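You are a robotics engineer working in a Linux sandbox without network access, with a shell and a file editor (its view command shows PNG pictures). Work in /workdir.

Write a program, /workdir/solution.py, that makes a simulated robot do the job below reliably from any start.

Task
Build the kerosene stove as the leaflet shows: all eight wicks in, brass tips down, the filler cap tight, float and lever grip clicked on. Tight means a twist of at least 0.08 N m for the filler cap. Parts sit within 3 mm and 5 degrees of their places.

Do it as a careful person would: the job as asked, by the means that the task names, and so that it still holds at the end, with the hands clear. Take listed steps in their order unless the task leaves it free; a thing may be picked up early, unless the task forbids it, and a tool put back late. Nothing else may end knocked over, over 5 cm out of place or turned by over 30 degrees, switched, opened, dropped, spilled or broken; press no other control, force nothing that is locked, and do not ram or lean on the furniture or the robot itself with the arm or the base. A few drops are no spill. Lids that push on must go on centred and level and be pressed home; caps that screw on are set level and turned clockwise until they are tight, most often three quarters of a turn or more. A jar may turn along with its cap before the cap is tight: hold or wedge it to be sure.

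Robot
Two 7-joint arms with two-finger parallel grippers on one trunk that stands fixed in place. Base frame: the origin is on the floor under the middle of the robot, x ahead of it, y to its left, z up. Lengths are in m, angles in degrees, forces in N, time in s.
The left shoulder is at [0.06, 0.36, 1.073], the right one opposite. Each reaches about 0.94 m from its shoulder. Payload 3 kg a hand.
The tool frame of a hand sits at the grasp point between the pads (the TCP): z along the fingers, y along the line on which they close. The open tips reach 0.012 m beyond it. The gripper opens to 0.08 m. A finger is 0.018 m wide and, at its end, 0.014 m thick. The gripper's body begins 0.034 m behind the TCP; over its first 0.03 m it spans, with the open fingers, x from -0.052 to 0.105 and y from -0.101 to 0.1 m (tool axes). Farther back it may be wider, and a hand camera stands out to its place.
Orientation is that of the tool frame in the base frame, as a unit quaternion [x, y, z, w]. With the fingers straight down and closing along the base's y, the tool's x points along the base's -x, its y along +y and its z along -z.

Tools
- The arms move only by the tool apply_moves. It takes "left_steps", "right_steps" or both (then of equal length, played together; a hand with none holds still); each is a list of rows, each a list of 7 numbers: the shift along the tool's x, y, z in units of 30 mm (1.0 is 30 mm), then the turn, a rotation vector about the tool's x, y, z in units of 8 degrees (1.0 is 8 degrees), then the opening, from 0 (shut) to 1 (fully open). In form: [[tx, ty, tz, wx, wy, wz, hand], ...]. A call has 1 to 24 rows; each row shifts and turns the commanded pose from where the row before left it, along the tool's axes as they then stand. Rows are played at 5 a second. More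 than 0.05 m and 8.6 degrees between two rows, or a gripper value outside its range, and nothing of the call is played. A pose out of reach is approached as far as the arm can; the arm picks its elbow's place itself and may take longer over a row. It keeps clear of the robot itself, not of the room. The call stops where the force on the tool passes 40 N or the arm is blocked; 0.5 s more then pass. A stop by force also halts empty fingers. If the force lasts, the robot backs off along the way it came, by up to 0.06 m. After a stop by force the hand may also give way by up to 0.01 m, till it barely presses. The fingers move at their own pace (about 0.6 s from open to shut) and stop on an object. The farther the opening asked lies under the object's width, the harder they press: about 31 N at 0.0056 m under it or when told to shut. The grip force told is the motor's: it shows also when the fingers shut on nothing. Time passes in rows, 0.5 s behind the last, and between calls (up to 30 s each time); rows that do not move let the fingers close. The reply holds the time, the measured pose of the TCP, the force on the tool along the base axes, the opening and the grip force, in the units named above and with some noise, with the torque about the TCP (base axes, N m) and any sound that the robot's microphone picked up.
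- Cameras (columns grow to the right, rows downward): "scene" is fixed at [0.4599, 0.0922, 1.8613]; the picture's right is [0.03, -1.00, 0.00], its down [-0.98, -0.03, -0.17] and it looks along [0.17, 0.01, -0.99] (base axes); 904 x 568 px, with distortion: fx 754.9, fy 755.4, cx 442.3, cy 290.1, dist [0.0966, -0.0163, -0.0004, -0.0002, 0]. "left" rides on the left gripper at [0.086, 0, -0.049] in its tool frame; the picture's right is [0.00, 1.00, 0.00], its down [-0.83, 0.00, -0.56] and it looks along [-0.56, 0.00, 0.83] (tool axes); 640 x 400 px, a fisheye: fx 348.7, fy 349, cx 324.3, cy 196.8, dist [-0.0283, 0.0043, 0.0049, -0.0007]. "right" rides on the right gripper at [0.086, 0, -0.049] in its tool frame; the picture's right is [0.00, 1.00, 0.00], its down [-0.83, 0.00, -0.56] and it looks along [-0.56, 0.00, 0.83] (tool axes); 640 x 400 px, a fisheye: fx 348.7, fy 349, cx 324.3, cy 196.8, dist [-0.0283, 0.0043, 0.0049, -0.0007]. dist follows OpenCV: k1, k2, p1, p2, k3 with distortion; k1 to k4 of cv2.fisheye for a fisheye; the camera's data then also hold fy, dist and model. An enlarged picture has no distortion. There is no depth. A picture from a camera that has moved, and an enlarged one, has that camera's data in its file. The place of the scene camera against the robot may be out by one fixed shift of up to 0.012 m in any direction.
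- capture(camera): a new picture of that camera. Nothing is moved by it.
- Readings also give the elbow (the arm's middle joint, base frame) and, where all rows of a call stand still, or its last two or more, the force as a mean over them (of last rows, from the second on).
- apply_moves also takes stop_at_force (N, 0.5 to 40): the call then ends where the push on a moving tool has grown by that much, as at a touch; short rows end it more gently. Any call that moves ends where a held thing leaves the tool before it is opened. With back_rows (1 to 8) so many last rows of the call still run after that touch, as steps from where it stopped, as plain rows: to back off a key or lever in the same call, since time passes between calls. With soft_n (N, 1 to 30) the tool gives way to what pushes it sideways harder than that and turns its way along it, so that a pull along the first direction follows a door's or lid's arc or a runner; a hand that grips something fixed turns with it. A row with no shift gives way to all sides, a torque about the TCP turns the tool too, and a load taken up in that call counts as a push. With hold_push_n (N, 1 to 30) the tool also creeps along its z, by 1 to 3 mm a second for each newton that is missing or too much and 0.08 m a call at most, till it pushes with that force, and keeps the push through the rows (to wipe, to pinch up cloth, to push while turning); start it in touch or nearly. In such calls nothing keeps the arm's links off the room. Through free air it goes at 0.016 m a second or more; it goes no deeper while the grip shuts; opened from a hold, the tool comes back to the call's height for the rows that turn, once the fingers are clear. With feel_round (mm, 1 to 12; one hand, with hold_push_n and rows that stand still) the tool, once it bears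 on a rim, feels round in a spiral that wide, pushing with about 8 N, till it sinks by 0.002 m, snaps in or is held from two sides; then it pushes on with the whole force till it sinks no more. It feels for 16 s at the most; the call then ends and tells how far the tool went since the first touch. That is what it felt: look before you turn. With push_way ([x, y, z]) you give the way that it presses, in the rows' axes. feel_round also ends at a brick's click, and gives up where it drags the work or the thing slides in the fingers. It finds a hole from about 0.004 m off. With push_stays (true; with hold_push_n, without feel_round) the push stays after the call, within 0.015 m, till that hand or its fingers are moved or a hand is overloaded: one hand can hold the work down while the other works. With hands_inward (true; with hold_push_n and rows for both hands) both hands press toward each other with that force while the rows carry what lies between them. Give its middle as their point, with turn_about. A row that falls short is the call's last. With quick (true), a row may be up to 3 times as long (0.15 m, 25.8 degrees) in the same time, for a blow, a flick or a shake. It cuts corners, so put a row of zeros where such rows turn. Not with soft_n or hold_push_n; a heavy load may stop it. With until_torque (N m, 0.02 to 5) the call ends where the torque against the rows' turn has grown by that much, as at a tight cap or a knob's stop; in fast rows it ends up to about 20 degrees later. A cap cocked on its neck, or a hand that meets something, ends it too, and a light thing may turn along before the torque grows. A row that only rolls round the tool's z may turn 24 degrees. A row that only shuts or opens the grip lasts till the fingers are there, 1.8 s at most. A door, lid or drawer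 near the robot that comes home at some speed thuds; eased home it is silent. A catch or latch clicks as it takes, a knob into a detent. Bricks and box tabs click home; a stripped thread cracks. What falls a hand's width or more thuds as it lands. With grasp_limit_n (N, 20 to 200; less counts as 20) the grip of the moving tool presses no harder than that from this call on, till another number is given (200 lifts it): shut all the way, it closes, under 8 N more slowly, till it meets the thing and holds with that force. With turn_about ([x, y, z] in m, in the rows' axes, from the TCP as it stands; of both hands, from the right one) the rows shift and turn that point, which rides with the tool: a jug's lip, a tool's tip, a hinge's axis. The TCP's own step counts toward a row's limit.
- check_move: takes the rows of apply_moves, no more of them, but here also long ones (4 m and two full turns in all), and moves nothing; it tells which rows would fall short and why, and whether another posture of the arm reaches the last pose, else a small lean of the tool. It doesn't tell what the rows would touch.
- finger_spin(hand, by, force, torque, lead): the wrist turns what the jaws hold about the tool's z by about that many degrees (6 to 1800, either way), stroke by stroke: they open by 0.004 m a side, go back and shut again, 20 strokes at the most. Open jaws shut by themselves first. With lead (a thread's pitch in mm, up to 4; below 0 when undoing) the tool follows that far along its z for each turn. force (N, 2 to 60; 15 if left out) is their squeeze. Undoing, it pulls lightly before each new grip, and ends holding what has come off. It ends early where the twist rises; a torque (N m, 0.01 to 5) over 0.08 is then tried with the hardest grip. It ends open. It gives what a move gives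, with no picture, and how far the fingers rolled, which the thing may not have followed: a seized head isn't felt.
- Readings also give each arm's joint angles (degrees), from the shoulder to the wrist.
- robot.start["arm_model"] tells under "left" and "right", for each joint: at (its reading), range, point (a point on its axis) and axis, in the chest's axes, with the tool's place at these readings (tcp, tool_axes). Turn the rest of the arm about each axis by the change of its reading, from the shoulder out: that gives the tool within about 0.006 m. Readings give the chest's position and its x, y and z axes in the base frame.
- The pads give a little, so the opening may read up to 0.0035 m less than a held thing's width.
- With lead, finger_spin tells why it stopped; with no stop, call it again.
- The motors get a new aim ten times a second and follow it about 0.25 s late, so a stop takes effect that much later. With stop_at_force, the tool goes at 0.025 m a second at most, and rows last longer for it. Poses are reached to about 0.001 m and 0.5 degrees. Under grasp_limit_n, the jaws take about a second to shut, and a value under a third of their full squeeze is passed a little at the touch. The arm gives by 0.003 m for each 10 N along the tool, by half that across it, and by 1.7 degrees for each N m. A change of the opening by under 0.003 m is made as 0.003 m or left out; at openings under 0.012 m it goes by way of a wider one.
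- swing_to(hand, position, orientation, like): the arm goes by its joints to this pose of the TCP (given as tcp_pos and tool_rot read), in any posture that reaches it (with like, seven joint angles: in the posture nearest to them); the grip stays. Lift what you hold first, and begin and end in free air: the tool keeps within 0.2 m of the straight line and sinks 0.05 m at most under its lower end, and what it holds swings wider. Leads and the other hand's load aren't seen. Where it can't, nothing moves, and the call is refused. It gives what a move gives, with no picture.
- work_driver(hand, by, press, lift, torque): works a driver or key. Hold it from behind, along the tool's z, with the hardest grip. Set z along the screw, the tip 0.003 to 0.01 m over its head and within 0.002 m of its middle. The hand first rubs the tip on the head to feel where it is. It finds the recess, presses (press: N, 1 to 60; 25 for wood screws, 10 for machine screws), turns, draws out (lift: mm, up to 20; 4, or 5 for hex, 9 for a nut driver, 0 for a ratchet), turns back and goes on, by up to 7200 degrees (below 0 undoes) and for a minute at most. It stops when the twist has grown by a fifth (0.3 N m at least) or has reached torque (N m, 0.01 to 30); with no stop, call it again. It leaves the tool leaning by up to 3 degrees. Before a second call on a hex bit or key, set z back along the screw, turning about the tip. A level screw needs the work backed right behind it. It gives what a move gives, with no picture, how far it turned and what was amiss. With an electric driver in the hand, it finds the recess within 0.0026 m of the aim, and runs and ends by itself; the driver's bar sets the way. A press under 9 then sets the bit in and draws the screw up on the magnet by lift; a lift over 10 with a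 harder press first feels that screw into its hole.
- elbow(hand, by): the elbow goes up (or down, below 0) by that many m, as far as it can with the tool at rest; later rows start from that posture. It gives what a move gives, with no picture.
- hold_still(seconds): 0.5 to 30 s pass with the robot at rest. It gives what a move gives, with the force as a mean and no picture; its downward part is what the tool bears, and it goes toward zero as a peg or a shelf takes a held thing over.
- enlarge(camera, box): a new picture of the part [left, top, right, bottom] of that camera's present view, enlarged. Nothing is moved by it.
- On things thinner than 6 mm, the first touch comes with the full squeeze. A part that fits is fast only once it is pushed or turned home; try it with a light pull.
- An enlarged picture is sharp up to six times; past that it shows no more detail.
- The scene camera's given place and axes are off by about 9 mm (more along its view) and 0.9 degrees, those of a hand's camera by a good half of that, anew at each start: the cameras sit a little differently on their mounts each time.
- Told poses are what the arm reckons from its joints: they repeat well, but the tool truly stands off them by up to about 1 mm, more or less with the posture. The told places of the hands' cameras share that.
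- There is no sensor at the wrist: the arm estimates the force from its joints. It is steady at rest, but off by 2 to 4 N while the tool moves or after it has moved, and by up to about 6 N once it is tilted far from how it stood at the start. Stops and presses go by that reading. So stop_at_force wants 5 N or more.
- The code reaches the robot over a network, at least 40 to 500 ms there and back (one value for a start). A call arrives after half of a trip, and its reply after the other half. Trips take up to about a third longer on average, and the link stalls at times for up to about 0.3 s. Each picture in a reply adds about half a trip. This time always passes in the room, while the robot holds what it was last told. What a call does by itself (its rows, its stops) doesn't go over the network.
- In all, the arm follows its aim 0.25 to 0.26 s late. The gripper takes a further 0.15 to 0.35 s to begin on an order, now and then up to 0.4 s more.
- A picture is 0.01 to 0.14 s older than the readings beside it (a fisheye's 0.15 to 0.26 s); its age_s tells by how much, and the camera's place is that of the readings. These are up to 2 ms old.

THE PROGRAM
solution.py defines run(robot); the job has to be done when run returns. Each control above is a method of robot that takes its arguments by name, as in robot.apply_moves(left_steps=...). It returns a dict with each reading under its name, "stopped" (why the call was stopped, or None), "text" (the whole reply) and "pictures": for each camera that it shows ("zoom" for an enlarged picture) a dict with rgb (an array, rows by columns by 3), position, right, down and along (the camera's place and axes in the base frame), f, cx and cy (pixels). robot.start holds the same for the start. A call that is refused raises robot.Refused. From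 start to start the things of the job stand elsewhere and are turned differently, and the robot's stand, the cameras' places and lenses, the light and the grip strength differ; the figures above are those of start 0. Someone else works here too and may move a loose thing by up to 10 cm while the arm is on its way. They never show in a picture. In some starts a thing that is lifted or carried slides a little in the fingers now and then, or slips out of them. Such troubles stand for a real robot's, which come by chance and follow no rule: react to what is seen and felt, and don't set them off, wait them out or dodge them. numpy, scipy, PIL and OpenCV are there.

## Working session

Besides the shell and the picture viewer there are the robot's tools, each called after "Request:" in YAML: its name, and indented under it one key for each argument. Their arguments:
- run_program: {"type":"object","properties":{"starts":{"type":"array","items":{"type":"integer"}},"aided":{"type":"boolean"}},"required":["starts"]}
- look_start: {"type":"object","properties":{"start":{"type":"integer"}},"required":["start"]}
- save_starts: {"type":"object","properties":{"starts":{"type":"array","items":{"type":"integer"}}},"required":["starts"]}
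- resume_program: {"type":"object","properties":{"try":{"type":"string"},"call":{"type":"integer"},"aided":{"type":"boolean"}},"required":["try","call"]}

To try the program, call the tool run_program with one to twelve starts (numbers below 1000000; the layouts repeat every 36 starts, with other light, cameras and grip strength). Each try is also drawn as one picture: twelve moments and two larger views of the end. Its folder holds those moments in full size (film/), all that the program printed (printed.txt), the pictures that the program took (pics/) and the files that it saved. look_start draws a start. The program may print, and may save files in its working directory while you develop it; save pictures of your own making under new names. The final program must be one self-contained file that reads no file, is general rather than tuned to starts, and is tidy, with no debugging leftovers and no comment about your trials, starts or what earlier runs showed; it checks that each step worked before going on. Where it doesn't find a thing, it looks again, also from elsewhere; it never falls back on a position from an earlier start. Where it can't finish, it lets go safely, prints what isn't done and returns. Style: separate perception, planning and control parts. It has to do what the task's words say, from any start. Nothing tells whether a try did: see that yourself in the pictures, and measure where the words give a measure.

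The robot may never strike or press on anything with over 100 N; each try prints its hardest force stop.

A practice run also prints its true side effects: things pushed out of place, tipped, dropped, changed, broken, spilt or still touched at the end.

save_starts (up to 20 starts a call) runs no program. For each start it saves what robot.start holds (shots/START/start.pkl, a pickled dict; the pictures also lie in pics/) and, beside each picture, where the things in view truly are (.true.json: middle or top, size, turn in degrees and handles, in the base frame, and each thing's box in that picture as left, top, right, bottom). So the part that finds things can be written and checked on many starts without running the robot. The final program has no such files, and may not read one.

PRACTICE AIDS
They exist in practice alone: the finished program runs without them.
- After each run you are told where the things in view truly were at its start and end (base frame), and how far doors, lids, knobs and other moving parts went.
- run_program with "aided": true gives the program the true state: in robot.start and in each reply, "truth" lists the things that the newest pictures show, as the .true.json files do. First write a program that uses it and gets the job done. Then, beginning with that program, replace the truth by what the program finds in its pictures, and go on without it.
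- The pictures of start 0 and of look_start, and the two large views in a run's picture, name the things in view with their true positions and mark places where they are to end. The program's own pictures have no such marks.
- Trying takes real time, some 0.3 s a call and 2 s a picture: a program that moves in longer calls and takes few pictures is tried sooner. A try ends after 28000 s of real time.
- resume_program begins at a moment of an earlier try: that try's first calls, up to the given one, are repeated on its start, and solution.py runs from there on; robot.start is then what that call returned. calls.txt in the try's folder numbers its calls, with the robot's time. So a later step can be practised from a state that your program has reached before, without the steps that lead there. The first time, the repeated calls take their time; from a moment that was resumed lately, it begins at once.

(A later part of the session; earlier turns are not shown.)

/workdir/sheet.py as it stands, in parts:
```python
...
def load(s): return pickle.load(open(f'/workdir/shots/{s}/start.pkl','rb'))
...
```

View /workdir/tmp/sheet0.png

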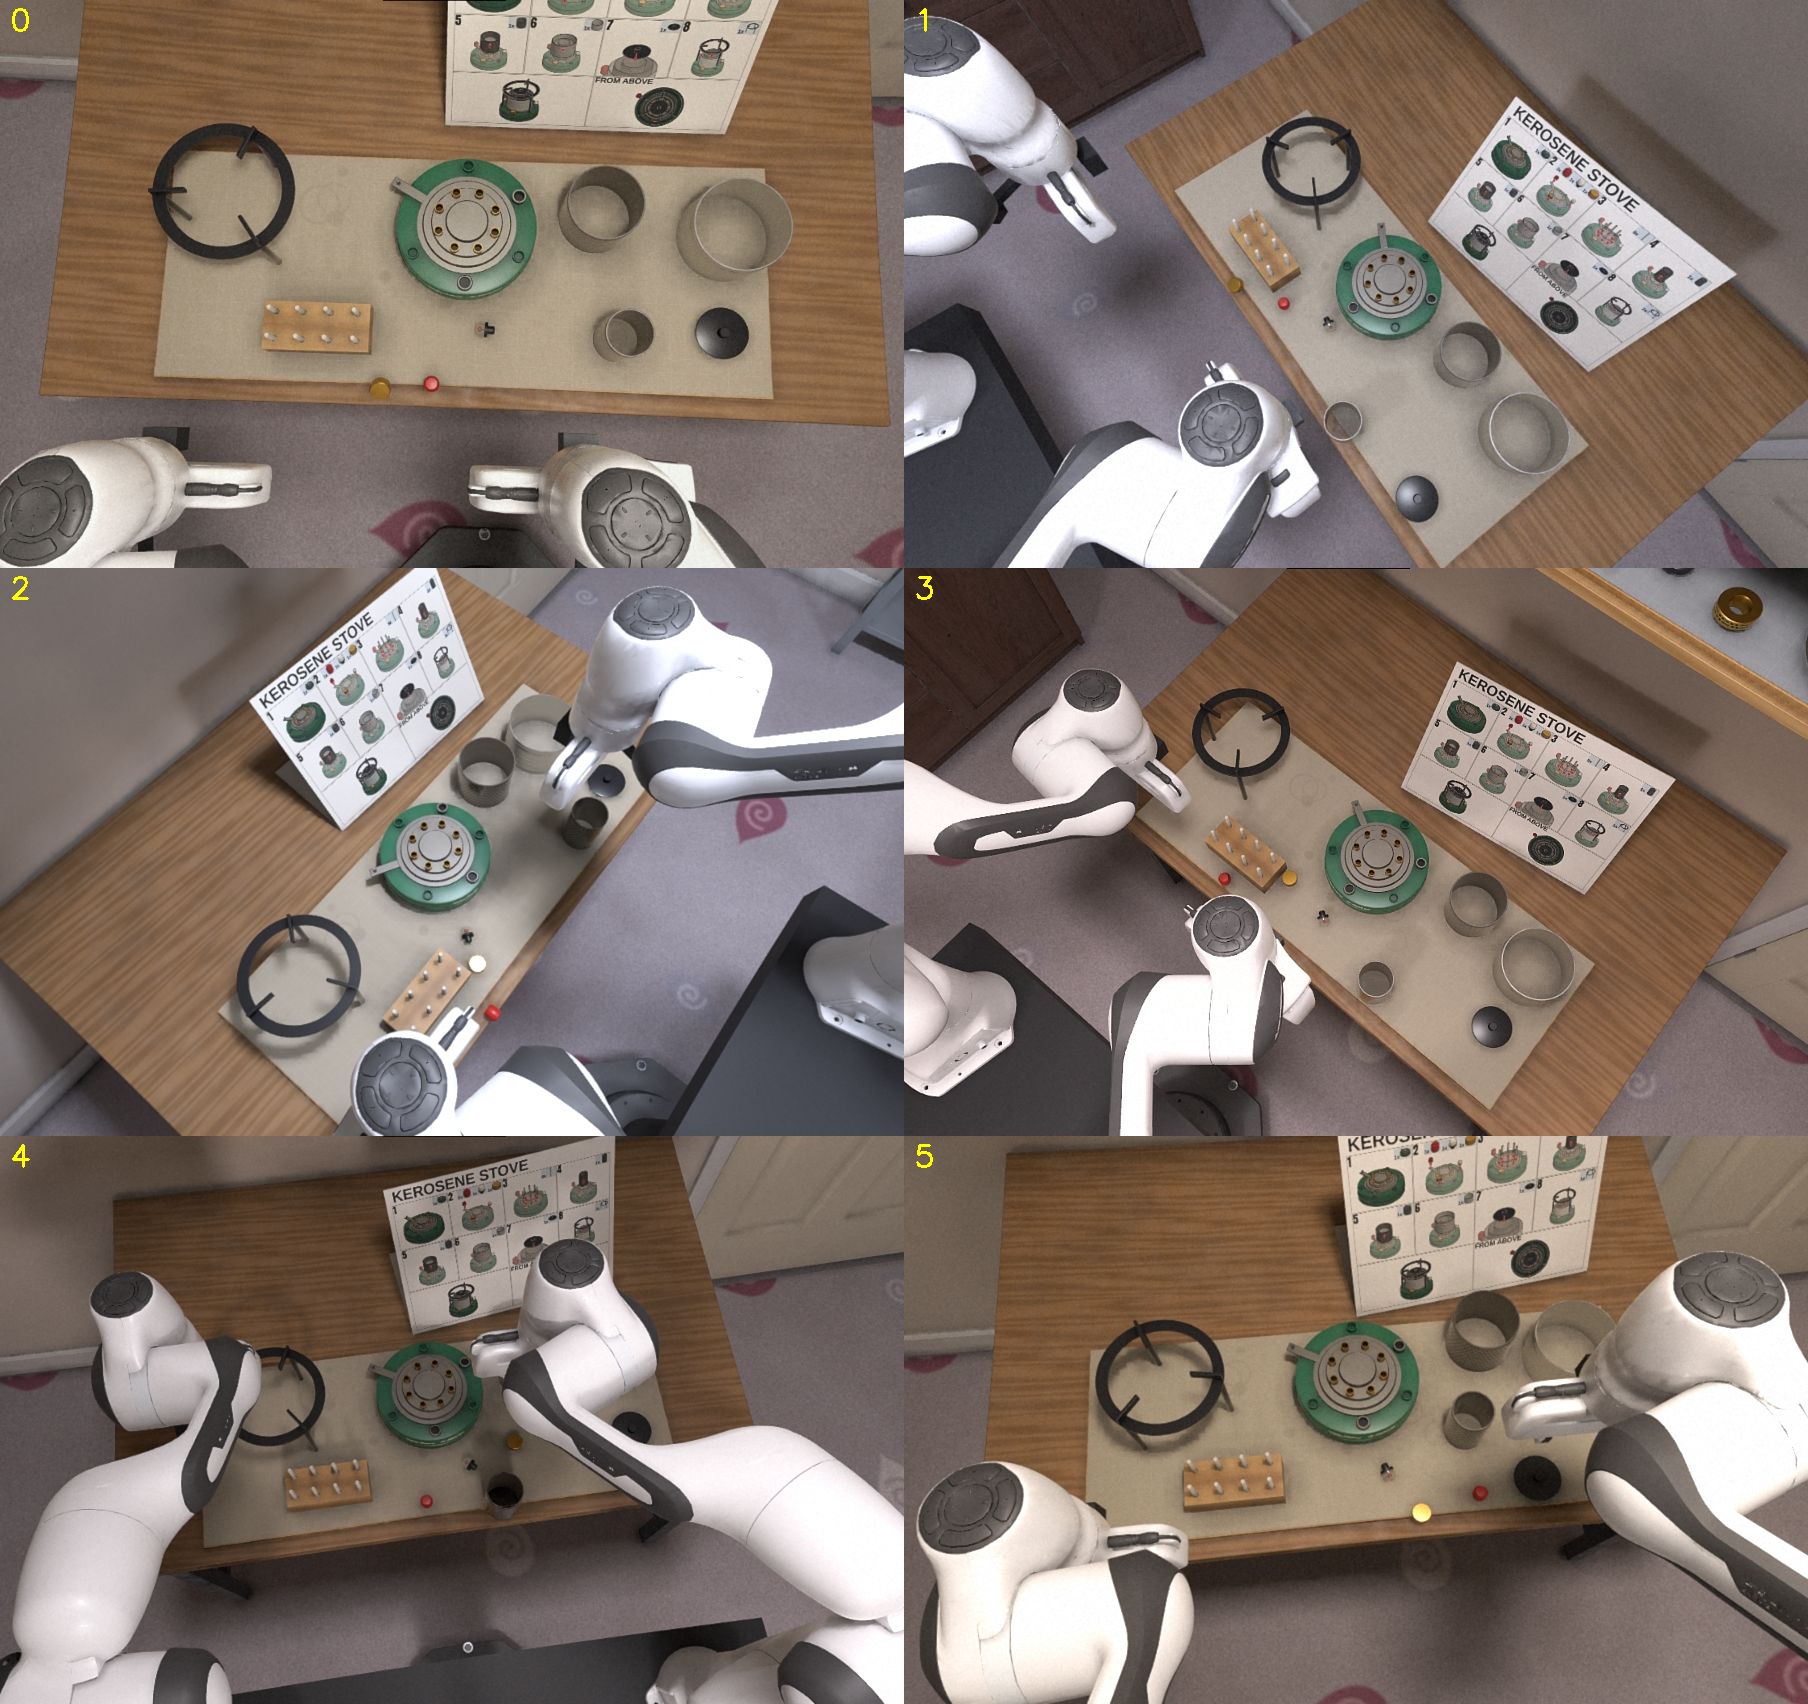

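View /workdir/tmp/sheet18.png

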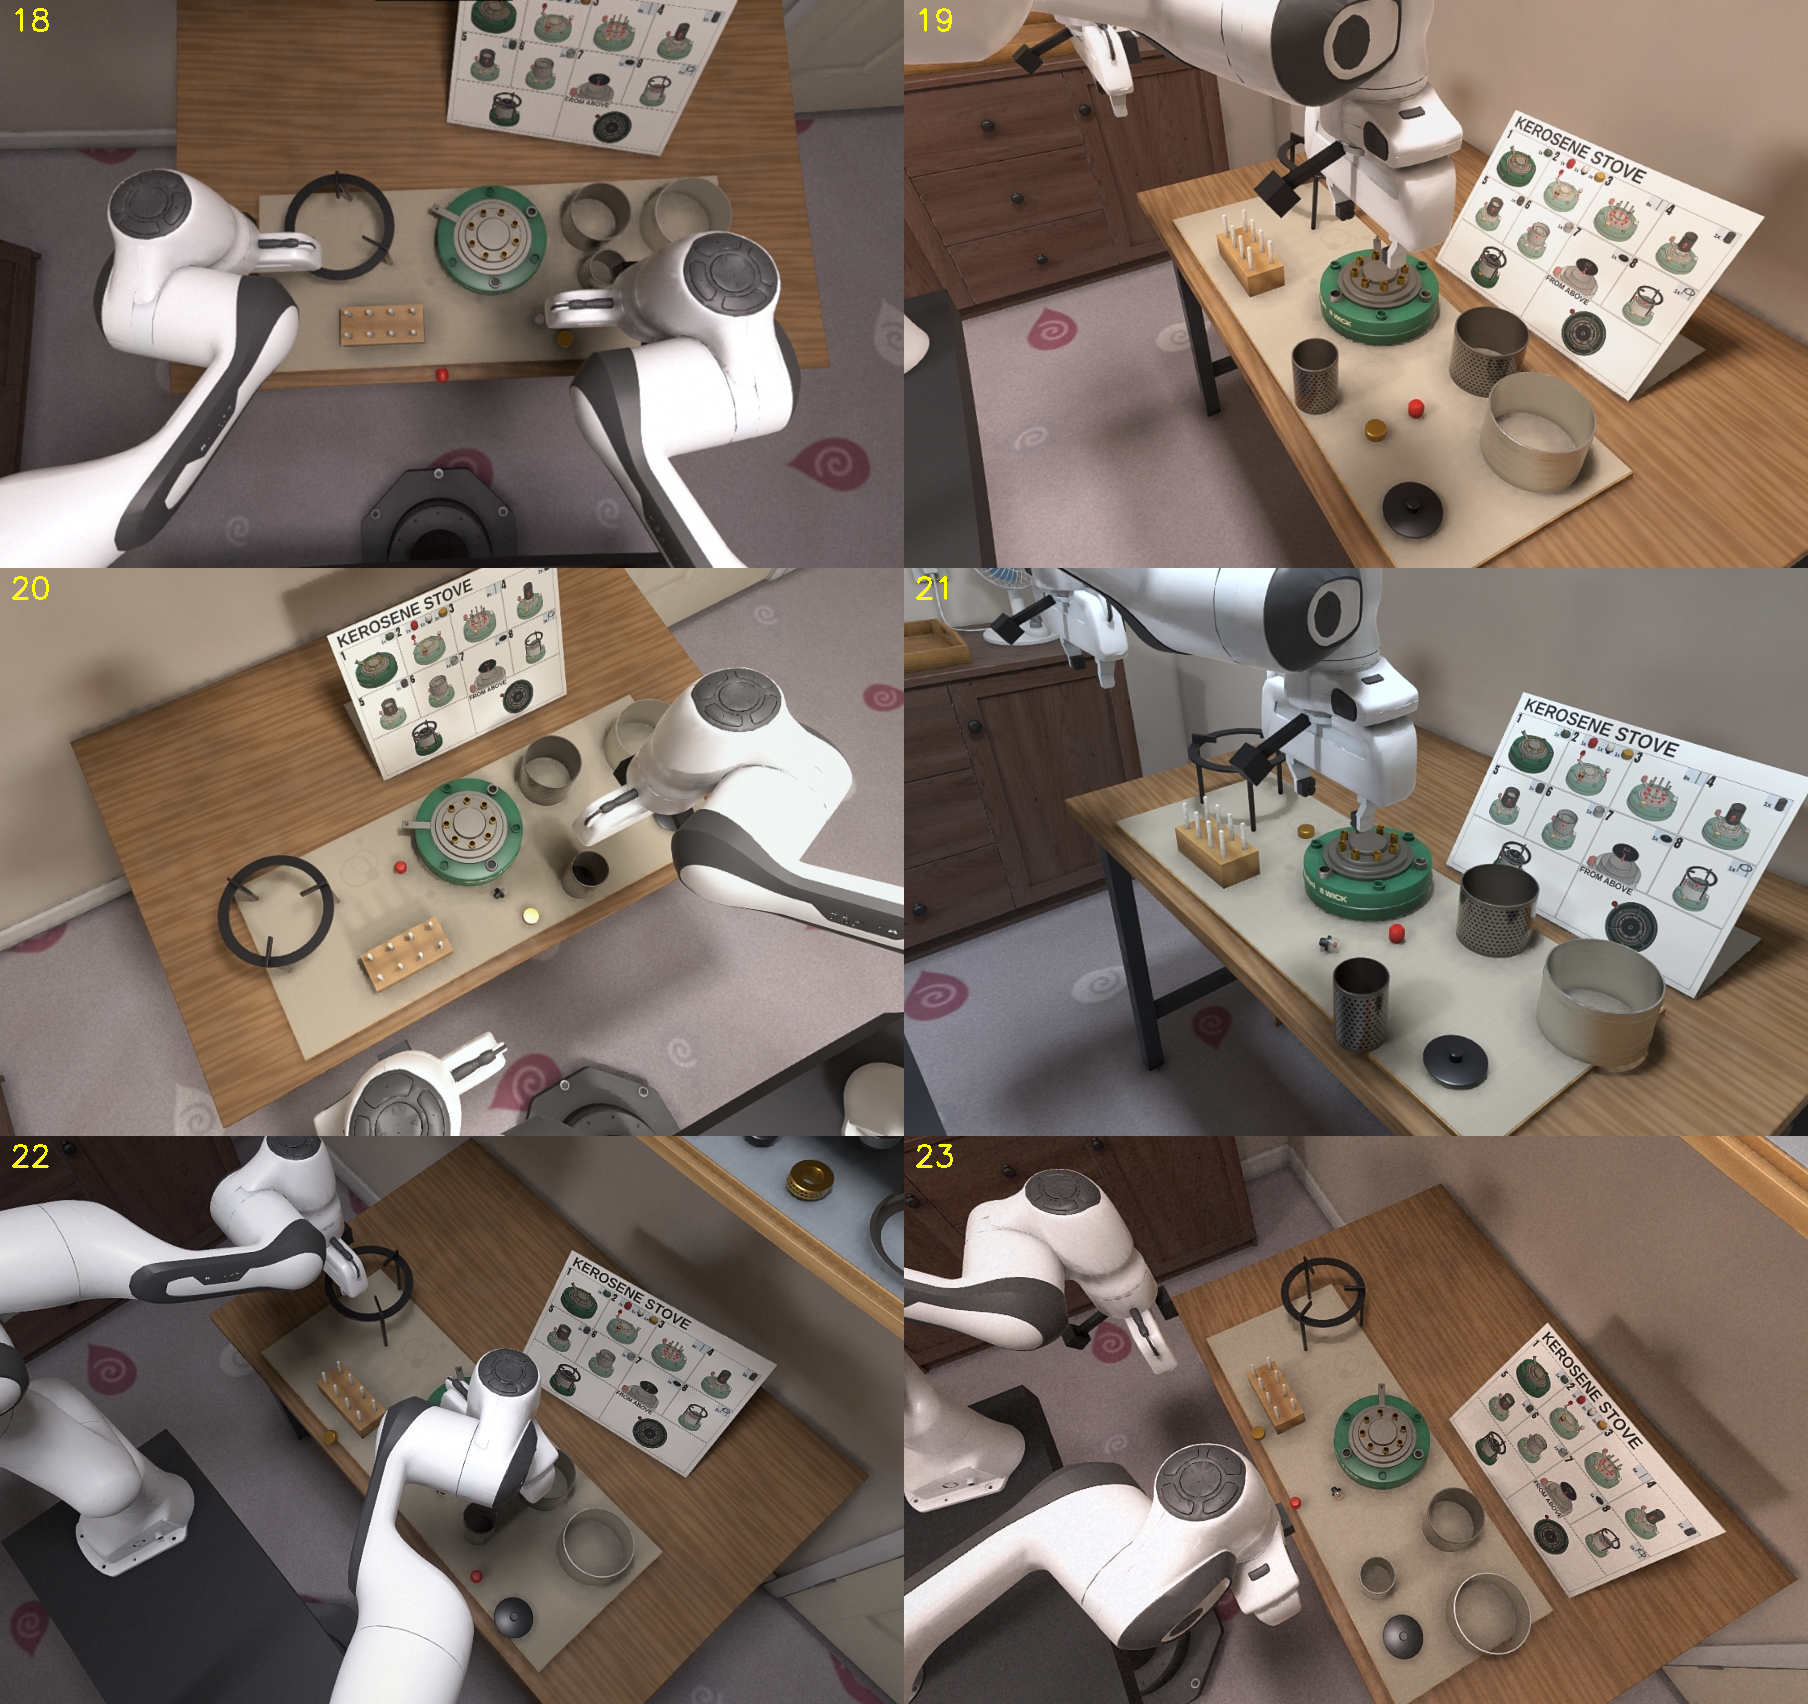

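```bash
cd /workdir; python3 - <<'E'
import json,glob
import collections
R=collections.defaultdict(list)
for s in range(36):
    T={}
    for c in ('scene','left','right'):
        for t in json.load(open(f'shots/{s}/pics/000_{c}.true.json'))['things']:
            T[(t['name'],tuple(t['centre']))]=t
    for (n,c),t in T.items(): R[n].append((s,t))
for n,L in R.items():
    print('==',n,len(L),set(tuple(t['size']) for s,t in L), set(k for s,t in L for k in t))
    if n=='stove wick':
        for s in range(36):
            c=[t['centre'] for ss,t in L if ss==s]
            print(s,len(c),min(c),max(c),end=' | ')
        print()
        continue
    print(' | '.join(f"{s}:{t['centre'][0]},{t['centre'][1]},{t['centre'][2]} y{t['yaw']:.0f} t{t['tilt']}" for s,t in L))
E
```

```text
== stove wick 288 {(0.007, 0.007, 0.092)} {'foot_top_z', 'box', 'centre', 'yaw', 'name', 'tilt', 'size'}
0 8 [0.571, 0.218, 0.797] [0.609, 0.332, 0.797] | 1 8 [0.671, 0.168, 0.797] [0.709, 0.282, 0.797] | 2 8 [0.571, 0.068, 0.797] [0.609, 0.182, 0.797] | 3 8 [0.571, 0.118, 0.797] [0.609, 0.232, 0.797] | 4 8 [0.471, 0.168, 0.797] [0.509, 0.282, 0.797] | 5 8 [0.621, 0.218, 0.797] [0.659, 0.332, 0.797] | 6 8 [0.521, 0.068, 0.797] [0.559, 0.182, 0.797] | 7 8 [0.521, 0.018, 0.797] [0.559, 0.132, 0.797] | 8 8 [0.621, 0.118, 0.797] [0.659, 0.232, 0.797] | 9 8 [0.621, 0.218, 0.797] [0.659, 0.332, 0.797] | 10 8 [0.521, 0.118, 0.797] [0.559, 0.232, 0.797] | 11 8 [0.471, 0.168, 0.797] [0.509, 0.282, 0.797] | 12 8 [0.671, 0.168, 0.797] [0.709, 0.282, 0.797] | 13 8 [0.471, 0.118, 0.797] [0.509, 0.232, 0.797] | 14 8 [0.571, 0.118, 0.797] [0.609, 0.232, 0.797] | 15 8 [0.571, 0.068, 0.797] [0.609, 0.182, 0.797] | 16 8 [0.521, 0.068, 0.797] [0.559, 0.182, 0.797] | 17 8 [0.621, 0.168, 0.797] [0.659, 0.282, 0.797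] | 18 8 [0.571, 0.018, 0.797] [0.609, 0.132, 0.797] | 19 8 [0.621, 0.218, 0.797] [0.659, 0.332, 0.797] | 20 8 [0.621, 0.168, 0.797] [0.659, 0.282, 0.797] | 21 8 [0.621, 0.168, 0.797] [0.659, 0.282, 0.797] | 22 8 [0.471, 0.218, 0.797] [0.509, 0.332, 0.797] | 23 8 [0.621, 0.118, 0.797] [0.659, 0.232, 0.797] | 24 8 [0.521, 0.018, 0.797] [0.559, 0.132, 0.797] | 25 8 [0.521, 0.068, 0.797] [0.559, 0.182, 0.797] | 26 8 [0.471, 0.018, 0.797] [0.509, 0.132, 0.797] | 27 8 [0.521, 0.068, 0.797] [0.559, 0.182, 0.797] | 28 8 [0.621, 0.168, 0.797] [0.659, 0.282, 0.797] | 29 8 [0.521, 0.068, 0.797] [0.559, 0.182, 0.797] | 30 8 [0.521, 0.068, 0.797] [0.559, 0.182, 0.797] | 31 8 [0.521, 0.118, 0.797] [0.559, 0.232, 0.797] | 32 8 [0.621, 0.218, 0.797] [0.659, 0.332, 0.797] | 33 8 [0.371, 0.018, 0.797] [0.409, 0.132, 0.797] | 34 8 [0.571, 0.118, 0.797] [0.609, 0.232, 0.797] | 35 8 [0.621, 0.168, 0.797] [0.659, 0.282, 0.797] | 
== inner sleeve 36 {(0.065, 0.065, 0.09)} {'foot_top_z', 'box', 'centre', 'yaw', 'name', 'tilt', 'size'}
0:0.591,-0.151,0.796 y88 t0 | 1:0.62,-0.134,0.796 y71 t0 | 2:0.562,-0.298,0.796 y-81 t0 | 3:0.552,-0.176,0.796 y71 t0 | 4:0.421,-0.084,0.796 y-173 t0 | 5:0.698,-0.096,0.796 y-176 t0 | 6:0.597,-0.24,0.796 y124 t0 | 7:0.609,-0.316,0.796 y116 t0 | 8:0.613,-0.24,0.796 y84 t0 | 9:0.613,-0.082,0.796 y-45 t0 | 10:0.503,-0.272,0.796 y-86 t0 | 11:0.54,-0.143,0.796 y-124 t0 | 12:0.631,-0.223,0.796 y3 t0 | 13:0.481,-0.195,0.796 y110 t0 | 14:0.529,-0.22,0.796 y-122 t0 | 15:0.517,-0.188,0.796 y165 t0 | 16:0.483,-0.085,0.796 y36 t0 | 17:0.691,-0.185,0.796 y-118 t0 | 18:0.669,-0.324,0.796 y-89 t0 | 19:0.602,-0.059,0.796 y155 t0 | 20:0.614,-0.12,0.796 y135 t0 | 21:0.577,-0.216,0.796 y80 t0 | 22:0.51,-0.1,0.796 y-90 t0 | 23:0.637,-0.268,0.796 y-27 t0 | 24:0.483,-0.137,0.796 y-113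 t0 | 25:0.604,-0.289,0.796 y-4 t0 | 26:0.477,-0.293,0.796 y-23 t0 | 27:0.472,-0.268,0.796 y-171 t0 | 28:0.638,-0.16,0.796 y-63 t0 | 29:0.623,-0.258,0.796 y79 t0 | 30:0.514,-0.287,0.796 y-65 t0 | 31:0.593,-0.208,0.796 y-86 t0 | 32:0.594,-0.129,0.796 y14 t0 | 33:0.318,-0.327,0.796 y60 t0 | 34:0.594,-0.188,0.796 y54 t0 | 35:0.614,0.036,0.796 y-57 t0
== outer sleeve 36 {(0.105, 0.105, 0.087)} {'foot_top_z', 'box', 'centre', 'yaw', 'name', 'tilt', 'size'}
0:0.77,-0.12,0.794 y-90 t0 | 1:0.87,-0.17,0.794 y-90 t0 | 2:0.77,-0.27,0.794 y-90 t0 | 3:0.787,-0.229,0.794 y-173 t0 | 4:0.67,-0.17,0.794 y-90 t0 | 5:0.852,-0.143,0.794 y-97 t0 | 6:0.72,-0.27,0.794 y-90 t0 | 7:0.72,-0.32,0.794 y-90 t0 | 8:0.82,-0.22,0.794 y-90 t0 | 9:0.82,-0.12,0.794 y-90 t0 | 10:0.72,-0.22,0.794 y-90 t0 | 11:0.67,-0.17,0.794 y-90 t0 | 12:0.87,-0.17,0.794 y-90 t0 | 13:0.67,-0.22,0.794 y-90 t0 | 14:0.767,-0.203,0.794 y84 t0 | 15:0.789,-0.255,0.794 y-6 t0 | 16:0.72,-0.27,0.794 y-90 t0 | 17:0.82,-0.17,0.794 y-90 t0 | 18:0.77,-0.32,0.794 y-90 t0 | 19:0.849,-0.139,0.794 y81 t0 | 20:0.82,-0.17,0.794 y-90 t0 | 21:0.848,-0.189,0.794 y-173 t0 | 22:0.67,-0.12,0.794 y-90 t0 | 23:0.821,-0.245,0.794 y75 t0 | 24:0.729,-0.36,0.794 y96 t0 | 25:0.72,-0.27,0.794 y-90 t0 | 26:0.672,-0.365,0.794 y34 t0 | 27:0.72,-0.27,0.794 y-90 t0 | 28:0.849,-0.184,0.794 y171 t0 | 29:0.759,-0.267,0.794 y-3 t0 | 30:0.746,-0.324,0.794 y179 t0 | 31:0.746,-0.219,0.794 y-159 t0 | 32:0.82,-0.12,0.794 y-90 t0 | 33:0.57,-0.32,0.794 y-90 t0 | 34:0.77,-0.22,0.794 y-90 t0 | 35:0.82,-0.17,0.794 y-90 t0
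== heat jacket 36 {(0.131, 0.131, 0.082)} {'foot_top_z', 'box', 'centre', 'yaw', 'name', 'tilt', 'size'}
0:0.746,-0.304,0.792 y-176 t0 | 1:0.86,-0.33,0.792 y-90 t0 | 2:0.739,-0.408,0.792 y-90 t0 | 3:0.76,-0.38,0.792 y-90 t0 | 4:0.684,-0.33,0.792 y-94 t0 | 5:0.81,-0.28,0.792 y-90 t0 | 6:0.71,-0.43,0.792 y-90 t0 | 7:0.721,-0.491,0.792 y77 t0 | 8:0.777,-0.431,0.792 y-142 t0 | 9:0.826,-0.302,0.792 y27 t0 | 10:0.658,-0.4,0.792 y-176 t0 | 11:0.66,-0.33,0.792 y-90 t0 | 12:0.86,-0.33,0.792 y-90 t0 | 13:0.66,-0.38,0.792 y-90 t0 | 14:0.754,-0.362,0.792 y85 t0 | 15:0.73,-0.402,0.792 y-95 t0 | 16:0.694,-0.478,0.792 y-82 t0 | 17:0.81,-0.33,0.792 y-90 t0 | 18:0.76,-0.48,0.792 y-90 t0 | 19:0.81,-0.28,0.792 y-90 t0 | 20:0.789,-0.363,0.792 y-90 t0 | 21:0.806,-0.381,0.792 y40 t0 | 22:0.646,-0.277,0.792 y180 t0 | 23:0.78,-0.414,0.792 y1 t0 | 24:0.738,-0.534,0.792 y-103 t0 | 25:0.734,-0.457,0.792 y-87 t0 | 26:0.656,-0.52,0.792 y-1 t0 | 27:0.71,-0.43,0.792 y-90 t0 | 28:0.817,-0.376,0.792 y82 t0 | 29:0.651,-0.46,0.792 y-92 t0 | 30:0.705,-0.472,0.792 y-15 t0 | 31:0.71,-0.38,0.792 y-90 t0 | 32:0.837,-0.276,0.792 y91 t0 | 33:0.56,-0.48,0.792 y-90 t0 | 34:0.757,-0.391,0.792 y53 t0 | 35:0.81,-0.33,0.792 y-90 t0
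== flame plate 36 {(0.074, 0.074, 0.02)} {'foot_top_z', 'box', 'centre', 'yaw', 'name', 'tilt', 'size'}
0:0.605,-0.299,0.761 y145 t0 | 1:0.65,-0.31,0.761 y73 t0 | 2:0.585,-0.425,0.761 y17 t0 | 3:0.633,-0.388,0.761 y69 t0 | 4:0.523,-0.346,0.761 y-17 t0 | 5:0.606,-0.197,0.761 y35 t0 | 6:0.521,-0.439,0.761 y-68 t0 | 7:0.567,-0.476,0.761 y73 t0 | 8:0.589,-0.366,0.761 y-67 t0 | 9:0.645,-0.276,0.761 y-25 t0 | 10:0.512,-0.374,0.761 y55 t0 | 11:0.481,-0.339,0.761 y-111 t0 | 12:0.733,-0.317,0.761 y-104 t0 | 13:0.454,-0.358,0.761 y-118 t0 | 14:0.549,-0.342,0.761 y25 t0 | 15:0.544,-0.415,0.761 y35 t0 | 16:0.503,-0.363,0.761 y57 t0 | 17:0.68,-0.375,0.761 y-148 t0 | 18:0.604,-0.443,0.761 y-160 t0 | 19:0.62,-0.279,0.761 y-100 t0 | 20:0.644,-0.348,0.761 y150 t0 | 21:0.631,-0.321,0.761 y-68 t0 | 22:0.446,-0.27,0.761 y-40 t0 | 23:0.633,-0.375,0.761 y10 t0 | 24:0.556,-0.476,0.761 y162 t0 | 25:0.502,-0.375,0.761 y2 t0 | 26:0.479,-0.506,0.761 y-125 t0 | 27:0.573,-0.433,0.761 y23 t0 | 28:0.602,-0.288,0.761 y-142 t0 | 29:0.489,-0.404,0.761 y156 t0 | 30:0.539,-0.445,0.761 y-29 t0 | 31:0.546,-0.394,0.761 y-157 t0 | 32:0.639,-0.225,0.761 y-7 t0 | 33:0.402,-0.442,0.761 y156 t0 | 34:0.551,-0.299,0.761 y-20 t0 | 35:0.612,-0.297,0.761 y-43 t0
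== pot stand 36 {(0.186, 0.184, 0.14)} {'foot_top_z', 'box', 'centre', 'yaw', 'name', 'tilt', 'size'}
0:0.758,0.394,0.821 y126 t0 | 1:0.853,0.285,0.821 y-90 t0 | 2:0.754,0.231,0.821 y113 t0 | 3:0.751,0.317,0.821 y7 t0 | 4:0.64,0.297,0.821 y6 t0 | 5:0.786,0.364,0.821 y171 t0 | 6:0.704,0.205,0.821 y22 t0 | 7:0.703,0.135,0.821 y-90 t0 | 8:0.776,0.32,0.821 y-5 t0 | 9:0.803,0.335,0.821 y-90 t0 | 10:0.742,0.314,0.817 y145 t5 | 11:0.653,0.285,0.821 y-90 t0 | 12:0.835,0.359,0.821 y94 t0 | 13:0.685,0.302,0.821 y-41 t0 | 14:0.783,0.327,0.821 y-131 t0 | 15:0.752,0.2,0.821 y31 t0 | 16:0.723,0.256,0.821 y-120 t0 | 17:0.804,0.337,0.821 y91 t0 | 18:0.753,0.135,0.821 y-90 t0 | 19:0.861,0.404,0.817 y22 t5 | 20:0.792,0.381,0.821 y-180 t0 | 21:0.776,0.354,0.821 y-83 t0 | 22:0.667,0.423,0.821 y-81 t0 | 23:0.834,0.308,0.821 y-1 t0 | 24:0.702,0.248,0.817 y105 t5 | 25:0.7,0.261,0.821 y-7 t0 | 26:0.625,0.195,0.821 y-87 t0 | 27:0.706,0.265,0.821 y13 t0 | 28:0.801,0.319,0.821 y157 t0 | 29:0.703,0.185,0.821 y-90 t0 | 30:0.726,0.271,0.821 y96 t0 | 31:0.703,0.275,0.821 y99 t0 | 32:0.828,0.407,0.821 y114 t0 | 33:0.556,0.154,0.821 y-18 t0 | 34:0.805,0.306,0.817 y125 t5 | 35:0.821,0.359,0.821 y103 t0
== filler cap 36 {(0.03, 0.03, 0.014)} {'foot_top_z', 'box', 'centre', 'yaw', 'name', 'tilt', 'size'}
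0:0.508,0.185,0.755 y-94 t37 | 1:0.605,0.208,0.754 y-57 t30 | 2:0.56,0.026,0.758 y1 t0 | 3:0.61,0.082,0.758 y78 t0 | 4:0.53,-0.126,0.758 y103 t0 | 5:0.567,-0.007,0.758 y73 t0 | 6:0.471,0.152,0.758 y43 t0 | 7:0.47,-0.368,0.758 y-149 t0 | 8:0.64,0.271,0.758 y-69 t0 | 9:0.586,0.107,0.758 y87 t0 | 10:0.524,-0.094,0.758 y-19 t0 | 11:0.527,0.348,0.758 y102 t0 | 12:0.604,0.038,0.753 y-98 t28 | 13:0.409,0.263,0.755 y-131 t40 | 14:0.704,0.114,0.758 y-6 t0 | 15:0.542,-0.037,0.758 y136 t0 | 16:0.487,-0.272,0.758 y-69 t0 | 17:0.57,0.156,0.758 y-91 t0 | 18:0.553,-0.257,0.758 y-98 t0 | 19:0.643,-0.157,0.758 y49 t0 | 20:0.598,-0.006,0.758 y20 t0 | 21:0.807,0.206,0.758 y-83 t0 | 22:0.408,0.248,0.755 y77 t39 | 23:0.57,0.122,0.758 y-3 t0 | 24:0.459,0.041,0.755 y60 t40 | 25:0.454,0.069,0.753 y-158 t29 | 26:0.407,-0.088,0.754 y-74 t34 | 27:0.488,-0.073,0.758 y86 t0 | 28:0.559,-0.03,0.755 y-155 t40 | 29:0.49,-0.306,0.758 y29 t0 | 30:0.475,0.012,0.758 y4 t0 | 31:0.47,-0.283,0.758 y-86 t0 | 32:0.559,0.21,0.755 y120 t40 | 33:0.349,-0.033,0.758 y37 t0 | 34:0.676,-0.168,0.758 y-149 t0 | 35:0.557,-0.138,0.754 y65 t33
== oil float 36 {(0.022, 0.022, 0.028)} {'foot_top_z', 'box', 'centre', 'yaw', 'name', 'tilt', 'size'}
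0:0.597,0.038,0.762 y86 t96 | 1:0.707,0.033,0.762 y-166 t96 | 2:0.605,-0.004,0.762 y-39 t96 | 3:0.591,-0.02,0.762 y169 t96 | 4:0.498,-0.036,0.762 y48 t96 | 5:0.638,0.037,0.762 y-160 t96 | 6:0.562,-0.139,0.762 y1 t96 | 7:0.54,-0.21,0.765 y-90 t0 | 8:0.64,-0.11,0.765 y-90 t0 | 9:0.64,-0.01,0.765 y-90 t0 | 10:0.554,0.033,0.762 y12 t96 | 11:0.505,0.12,0.762 y38 t96 | 12:0.689,-0.088,0.762 y45 t96 | 13:0.491,-0.126,0.762 y141 t96 | 14:0.593,-0.131,0.762 y46 t96 | 15:0.607,0.013,0.762 y-25 t96 | 16:0.54,-0.16,0.765 y-90 t0 | 17:0.644,-0.007,0.762 y170 t96 | 18:0.59,-0.21,0.765 y-90 t0 | 19:0.651,0.015,0.762 y-25 t96 | 20:0.663,0.022,0.762 y-73 t96 | 21:0.644,-0.07,0.762 y-53 t96 | 22:0.507,0.008,0.762 y-84 t96 | 23:0.655,-0.08,0.762 y-81 t96 | 24:0.558,-0.055,0.762 y-158 t96 | 25:0.54,-0.16,0.765 y-90 t0 | 26:0.49,-0.21,0.765 y-90 t0 | 27:0.555,-0.076,0.762 y-136 t96 | 28:0.651,0.059,0.762 y179 t96 | 29:0.548,-0.155,0.762 y144 t96 | 30:0.553,-0.077,0.762 y48 t96 | 31:0.558,-0.093,0.762 y79 t96 | 32:0.661,0.054,0.762 y148 t96 | 33:0.413,-0.167,0.762 y172 t96 | 34:0.59,-0.11,0.765 y-90 t0 | 35:0.64,-0.06,0.765 y-90 t0
== lever grip 36 {(0.023, 0.023, 0.023)} {'foot_top_z', 'box', 'centre', 'yaw', 'name', 'tilt', 'size'}
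0:0.517,0.112,0.762 y22 t0 | 1:0.66,0.117,0.762 y-15 t0 | 2:0.49,0.074,0.751 y80 t85 | 3:0.528,0.177,0.762 y41 t0 | 4:0.439,0.053,0.762 y-64 t0 | 5:0.589,-0.102,0.762 y-150 t0 | 6:0.477,-0.211,0.762 y54 t0 | 7:0.54,-0.26,0.762 y86 t0 | 8:0.581,-0.12,0.762 y102 t0 | 9:0.571,0.221,0.762 y54 t0 | 10:0.566,0.297,0.762 y-70 t0 | 11:0.448,-0.179,0.762 y-125 t0 | 12:0.72,-0.131,0.762 y114 t0 | 13:0.418,0.203,0.762 y-29 t0 | 14:0.623,0.311,0.762 y-174 t0 | 15:0.524,0.033,0.762 y104 t0 | 16:0.662,0.07,0.762 y98 t0 | 17:0.587,0.057,0.762 y140 t0 | 18:0.496,-0.028,0.751 y90 t85 | 19:0.711,-0.156,0.762 y-28 t0 | 20:0.792,0.163,0.762 y-116 t0 | 21:0.731,-0.113,0.762 y-13 t0 | 22:0.443,-0.169,0.762 y120 t0 | 23:0.571,-0.058,0.762 y-63 t0 | 24:0.551,-0.31,0.762 y109 t0 | 25:0.495,-0.222,0.762 y143 t0 | 26:0.541,0.058,0.762 y10 t0 | 27:0.487,-0.136,0.762 y-6 t0 | 28:0.614,0.103,0.762 y-70 t0 | 29:0.523,0.028,0.762 y17 t0 | 30:0.693,0.087,0.762 y48 t0 | 31:0.516,-0.252,0.762 y5 t0 | 32:0.785,0.249,0.762 y-64 t0 | 33:0.442,0.01,0.762 y-162 t0 | 34:0.753,0.114,0.762 y-177 t0 | 35:0.621,0.337,0.762 y6 t0
```

```bash
cd /workdir; cat > solution.py <<'E'
import numpy as np, pickle
from PIL import Image
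def run(robot):
    print(robot.start.get('truth'))
    boxes={'l1':[560,130,740,250],'l2':[700,150,880,280],'l3':[545,200,725,320],'l4':[690,250,870,370],'l5':[540,270,760,410],
      'tank':[385,240,545,360],'small':[400,350,520,400],'sl':[420,380,610,530],'sl2':[540,280,780,510],'wick':[260,150,420,330]}
    for k,b in boxes.items():
        r=robot.enlarge(camera='scene',box=b)
        p=r['pictures']['zoom']
        print(k,{a:(v if a!='rgb' else v.shape) for a,v in p.items()})
        Image.fromarray(p['rgb']).save(f'z_{k}.png')
    print(r['text'])
E
```

```text
(no output)
```

Request:
run_program:
  starts: [21]
  aided: true

```text
start 21: the program ran to its end; ended at 5 s after 10 calls; force stops 0; side effects: none; picture: runs/004_start21/film.png
truly, at the start (base frame, m): stove wick middle [0.621, 0.282, 0.797], turned -90.0 degrees; stove wick middle [0.659, 0.282, 0.797], turned -90.0 degrees; stove wick middle [0.621, 0.244, 0.797], turned -90.0 degrees; stove wick middle [0.659, 0.244, 0.797], turned -90.0 degrees; stove wick middle [0.621, 0.206, 0.797], turned -90.0 degrees; stove wick middle [0.659, 0.206, 0.797], turned -90.0 degrees; stove wick middle [0.621, 0.168, 0.797], turned -90.0 degrees; stove wick middle [0.659, 0.168, 0.797], turned -90.0 degrees; inner sleeve middle [0.577, -0.216, 0.796], turned 80.0 degrees; outer sleeve middle [0.848, -0.189, 0.794], turned -173.0 degrees; heat jacket middle [0.806, -0.381, 0.792], turned 40.0 degrees; flame plate middle [0.631, -0.321, 0.761], turned -68.0 degrees; pot stand middle [0.776, 0.354, 0.821], turned -83.0 degrees; filler cap middle [0.807, 0.206, 0.758], turned -83.0 degrees; oil float middle [0.644, -0.07, 0.762], turned -53.0 degrees; lever grip middle [0.731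, -0.113, 0.762], turned -13.0 degrees
truly, at the end (base frame, m): stove wick middle [0.621, 0.282, 0.797], turned -90.0 degrees; stove wick middle [0.659, 0.282, 0.797], turned -90.0 degrees; stove wick middle [0.621, 0.244, 0.797], turned -90.0 degrees; stove wick middle [0.659, 0.244, 0.797], turned -90.0 degrees; stove wick middle [0.621, 0.206, 0.797], turned -90.0 degrees; stove wick middle [0.659, 0.206, 0.797], turned -90.0 degrees; stove wick middle [0.621, 0.168, 0.797], turned -90.0 degrees; stove wick middle [0.659, 0.168, 0.797], turned -90.0 degrees; inner sleeve middle [0.577, -0.216, 0.796], turned 80.0 degrees; outer sleeve middle [0.848, -0.189, 0.794], turned -173.0 degrees; heat jacket middle [0.806, -0.381, 0.792], turned 40.0 degrees; flame plate middle [0.631, -0.321, 0.761], turned -68.0 degrees; pot stand middle [0.776, 0.354, 0.821], turned -83.0 degrees; filler cap middle [0.807, 0.206, 0.758], turned -83.0 degrees; oil float middle [0.644, -0.07, 0.762], turned -53.0 degrees; lever grip middle [0.731, -0.113, 0.762], turned -13.0 degrees
 3445.1, 'cx': -527.5, 'cy': 758.8, 'age_s': 0.111, 'rgb': (571, 904, 3)}
l2 {'position': array([ 0.169 , -0.6984,  1.3998]), 'right': array([ 0.7697, -0.6384,  0.    ]), 'down': array([-0.3485, -0.4202, -0.8378]), 'along': array([ 0.5349,  0.6449, -0.5459]), 'f': 3209.9, 'cx': -1057.9, 'cy': 613.7, 'age_s': 0.097, 'rgb': (571, 904, 3)}
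l3 {'position': array([ 0.169 , -0.6984,  1.3998]), 'right': array([ 0.7697, -0.6384,  0.    ]), 'down': array([-0.3485, -0.4202, -0.8378]), 'along': array([ 0.5349,  0.6449, -0.5459]), 'f': 3440.4, 'cx': -457.5, 'cy': 428.0, 'age_s': 0.116, 'rgb': (571, 904, 3)}
l4 {'position': array([ 0.169 , -0.6984,  1.3998]), 'right': array([ 0.7697, -0.6384,  0.    ]), 'down': array([-0.3485, -0.4202, -0.8378]), 'along': array([ 0.5349,  0.6449, -0.5459]), 'f': 3470.7, 'cx': -1136.7, 'cy': 190.4, 'age_s': 0.109, 'rgb': (571, 904, 3)}
l5 {'position': array([ 0.169 , -0.6984,  1.3998]), 'right': array([ 0.7697, -0.6384,  0.    ]), 'down': array([-0.3485, -0.4202, -0.8378]), 'along': array([ 0.5349,  0.6449, -0.5459]), 'f': 2951.2, 'cx': -386.3, 'cy': 82.0, 'age_s': 0.119, 'rgb': (571, 904, 3)}
tank {'position': array([ 0.169 , -0.6984,  1.3998]), 'right': array([ 0.7697, -0.6384,  0.    ]), 'down': array([-0.3485, -0.4202, -0.8378]), 'along': array([ 0.5349,  0.6449, -0.5459]), 'f': 3433.5, 'cx': 344.1, 'cy': 238.0, 'age_s': 0.095, 'rgb': (571, 904, 3)}
small {'position': array([ 0.169 , -0.6984,  1.3998]), 'right': array([ 0.7697, -0.6384,  0.    ]), 'down': array([-0.3485, -0.4202, -0.8378]), 'along': array([ 0.5349,  0.6449, -0.5459]), 'f': 5443.3, 'cx': 318.6, 'cy': -354.3, 'age_s': 0.097, 'rgb': (571, 904, 3)}
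sl {'position': array([ 0.169 , -0.6984,  1.3998]), 'right': array([ 0.7697, -0.6384,  0.    ]), 'down': array([-0.3485, -0.4202, -0.8378]), 'along': array([ 0.5349,  0.6449, -0.5459]), 'f': 2778.4, 'cx': 173.7, 'cy': -344.3, 'age_s': 0.09, 'rgb': (571, 904, 3)}
sl2 {'position': array([ 0.169 , -0.6984,  1.3998]), 'right': array([ 0.7697, -0.6384,  0.    ]), 'down': array([-0.3485, -0.4202, -0.8378]), 'along': array([ 0.5349,  0.6449, -0.5459]), 'f': 1807.6, 'cx': -84.5, 'cy': 25.1, 'age_s': 0.116, 'rgb': (571, 904, 3)}
wick {'position': array([ 0.169 , -0.6984,  1.3998]), 'right': array([ 0.7697, -0.6384,  0.    ]), 'down': array([-0.3485, -0.4202, -0.8378]), 'along': array([ 0.5349,  0.6449, -0.5459]), 'f': 2293.7, 'cx': 775.4, 'cy': 443.6, 'age_s': 0.089, 'rgb': (571, 904, 3)}
3.18 times; it has an f, cx and cy of its own
```

```bash
cd /workdir; ls runs/004_start21 runs/004_start21/*/; head -c 1500 runs/004_start21/printed.txt; cat runs/004_start21/calls.txt | head -3; python3 -c "
from PIL import Image; import numpy as np,glob
d='runs/004_start21/'
def L(k): return np.array(Image.open(glob.glob(d+'**/z_'+k+'.png',recursive=True)[0]))
Image.fromarray(np.vstack([np.hstack([L('l1'),L('l2')]),np.hstack([L('l3'),L('l4')])])).save('tmp/a.png')
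Image.fromarray(np.vstack([np.hstack([L('l5'),L('tank')]),np.hstack([L('small'),L('wick')])])).save('tmp/b.png')
"
```

```text
runs/004_start21:
calls.txt
film
film.png
pics
printed.txt
solution.py
z_l1.png
z_l2.png
z_l3.png
z_l4.png
z_l5.png
z_sl.png
z_sl2.png
z_small.png
z_tank.png
z_wick.png

runs/004_start21/film/:
00_0s.png
01_0s.png
02_0s.png
03_5s.png
04_5s.png
05_5s.png
06_5s.png
07_5s.png
08_5s.png
09_5s.png
10_5s.png
11_5s.png

runs/004_start21/pics/:
000_left.json
000_left.png
000_right.json
000_right.png
000_scene.json
000_scene.png
001_zoom.json
001_zoom.png
002_zoom.json
002_zoom.png
003_zoom.json
003_zoom.png
004_zoom.json
004_zoom.png
005_zoom.json
005_zoom.png
006_zoom.json
006_zoom.png
007_zoom.json
007_zoom.png
008_zoom.json
008_zoom.png
009_zoom.json
009_zoom.png
010_zoom.json
010_zoom.png
[{'name': 'stove wick', 'centre': [0.621, 0.282, 0.797], 'size': [0.007, 0.007, 0.092], 'yaw': -90.0, 'tilt': 0, 'foot_top_z': [0.751, 0.843]}, {'name': 'stove wick', 'centre': [0.659, 0.282, 0.797], 'size': [0.007, 0.007, 0.092], 'yaw': -90.0, 'tilt': 0, 'foot_top_z': [0.751, 0.843]}, {'name': 'stove wick', 'centre': [0.621, 0.244, 0.797], 'size': [0.007, 0.007, 0.092], 'yaw': -90.0, 'tilt': 0, 'foot_top_z': [0.751, 0.843]}, {'name': 'stove wick', 'centre': [0.659, 0.244, 0.797], 'size': [0.007, 0.007, 0.092], 'yaw': -90.0, 'tilt': 0, 'foot_top_z': [0.751, 0.843]}, {'name': 'stove wick', 'centre': [0.621, 0.206, 0.797], 'size': [0.007, 0.007, 0.092], 'yaw': -90.0, 'tilt': 0, 'foot_top_z': [0.751, 0.843]}, {'name': 'stove wick', 'centre': [0.659, 0.206, 0.797], 'size': [0.007, 0.007, 0.092], 'yaw': -90.0, 'tilt': 0, 'foot_top_z': [0.751, 0.843]}, {'name': 'stove wick', 'centre': [0.621, 0.168, 0.797], 'size': [0.007, 0.007, 0.092], 'yaw': -90.0, 'tilt': 0, 'foot_top_z':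 [0.751, 0.843]}, {'name': 'stove wick', 'centre': [0.659, 0.168, 0.797], 'size': [0.007, 0.007, 0.092], 'yaw': -90.0, 'tilt': 0, 'foot_top_z': [0.751, 0.843]}, {'name': 'inner sleeve', 'centre': [0.577, -0.216, 0.796], 'size': [0.065, 0.065, 0.09], 'yaw': 80.0, 'tilt': 0, 'foot_top_z': [0.751, 0.841]}, {'name': 'outer sleeve', 'centre': [0.848, -0.189, 0.794], 'size': [0.105, 0.105, 0.087], 'yaw': -173.0, 'tilt': 0, 'foot_top_z': [0.751, 0.838]}, {'name': 'heat jacket', 'centre': [0.806, -0.381, 0.792], 'size'1 0.1 s enlarge
2 0.7 s enlarge
3 1.2 s enlarge
```

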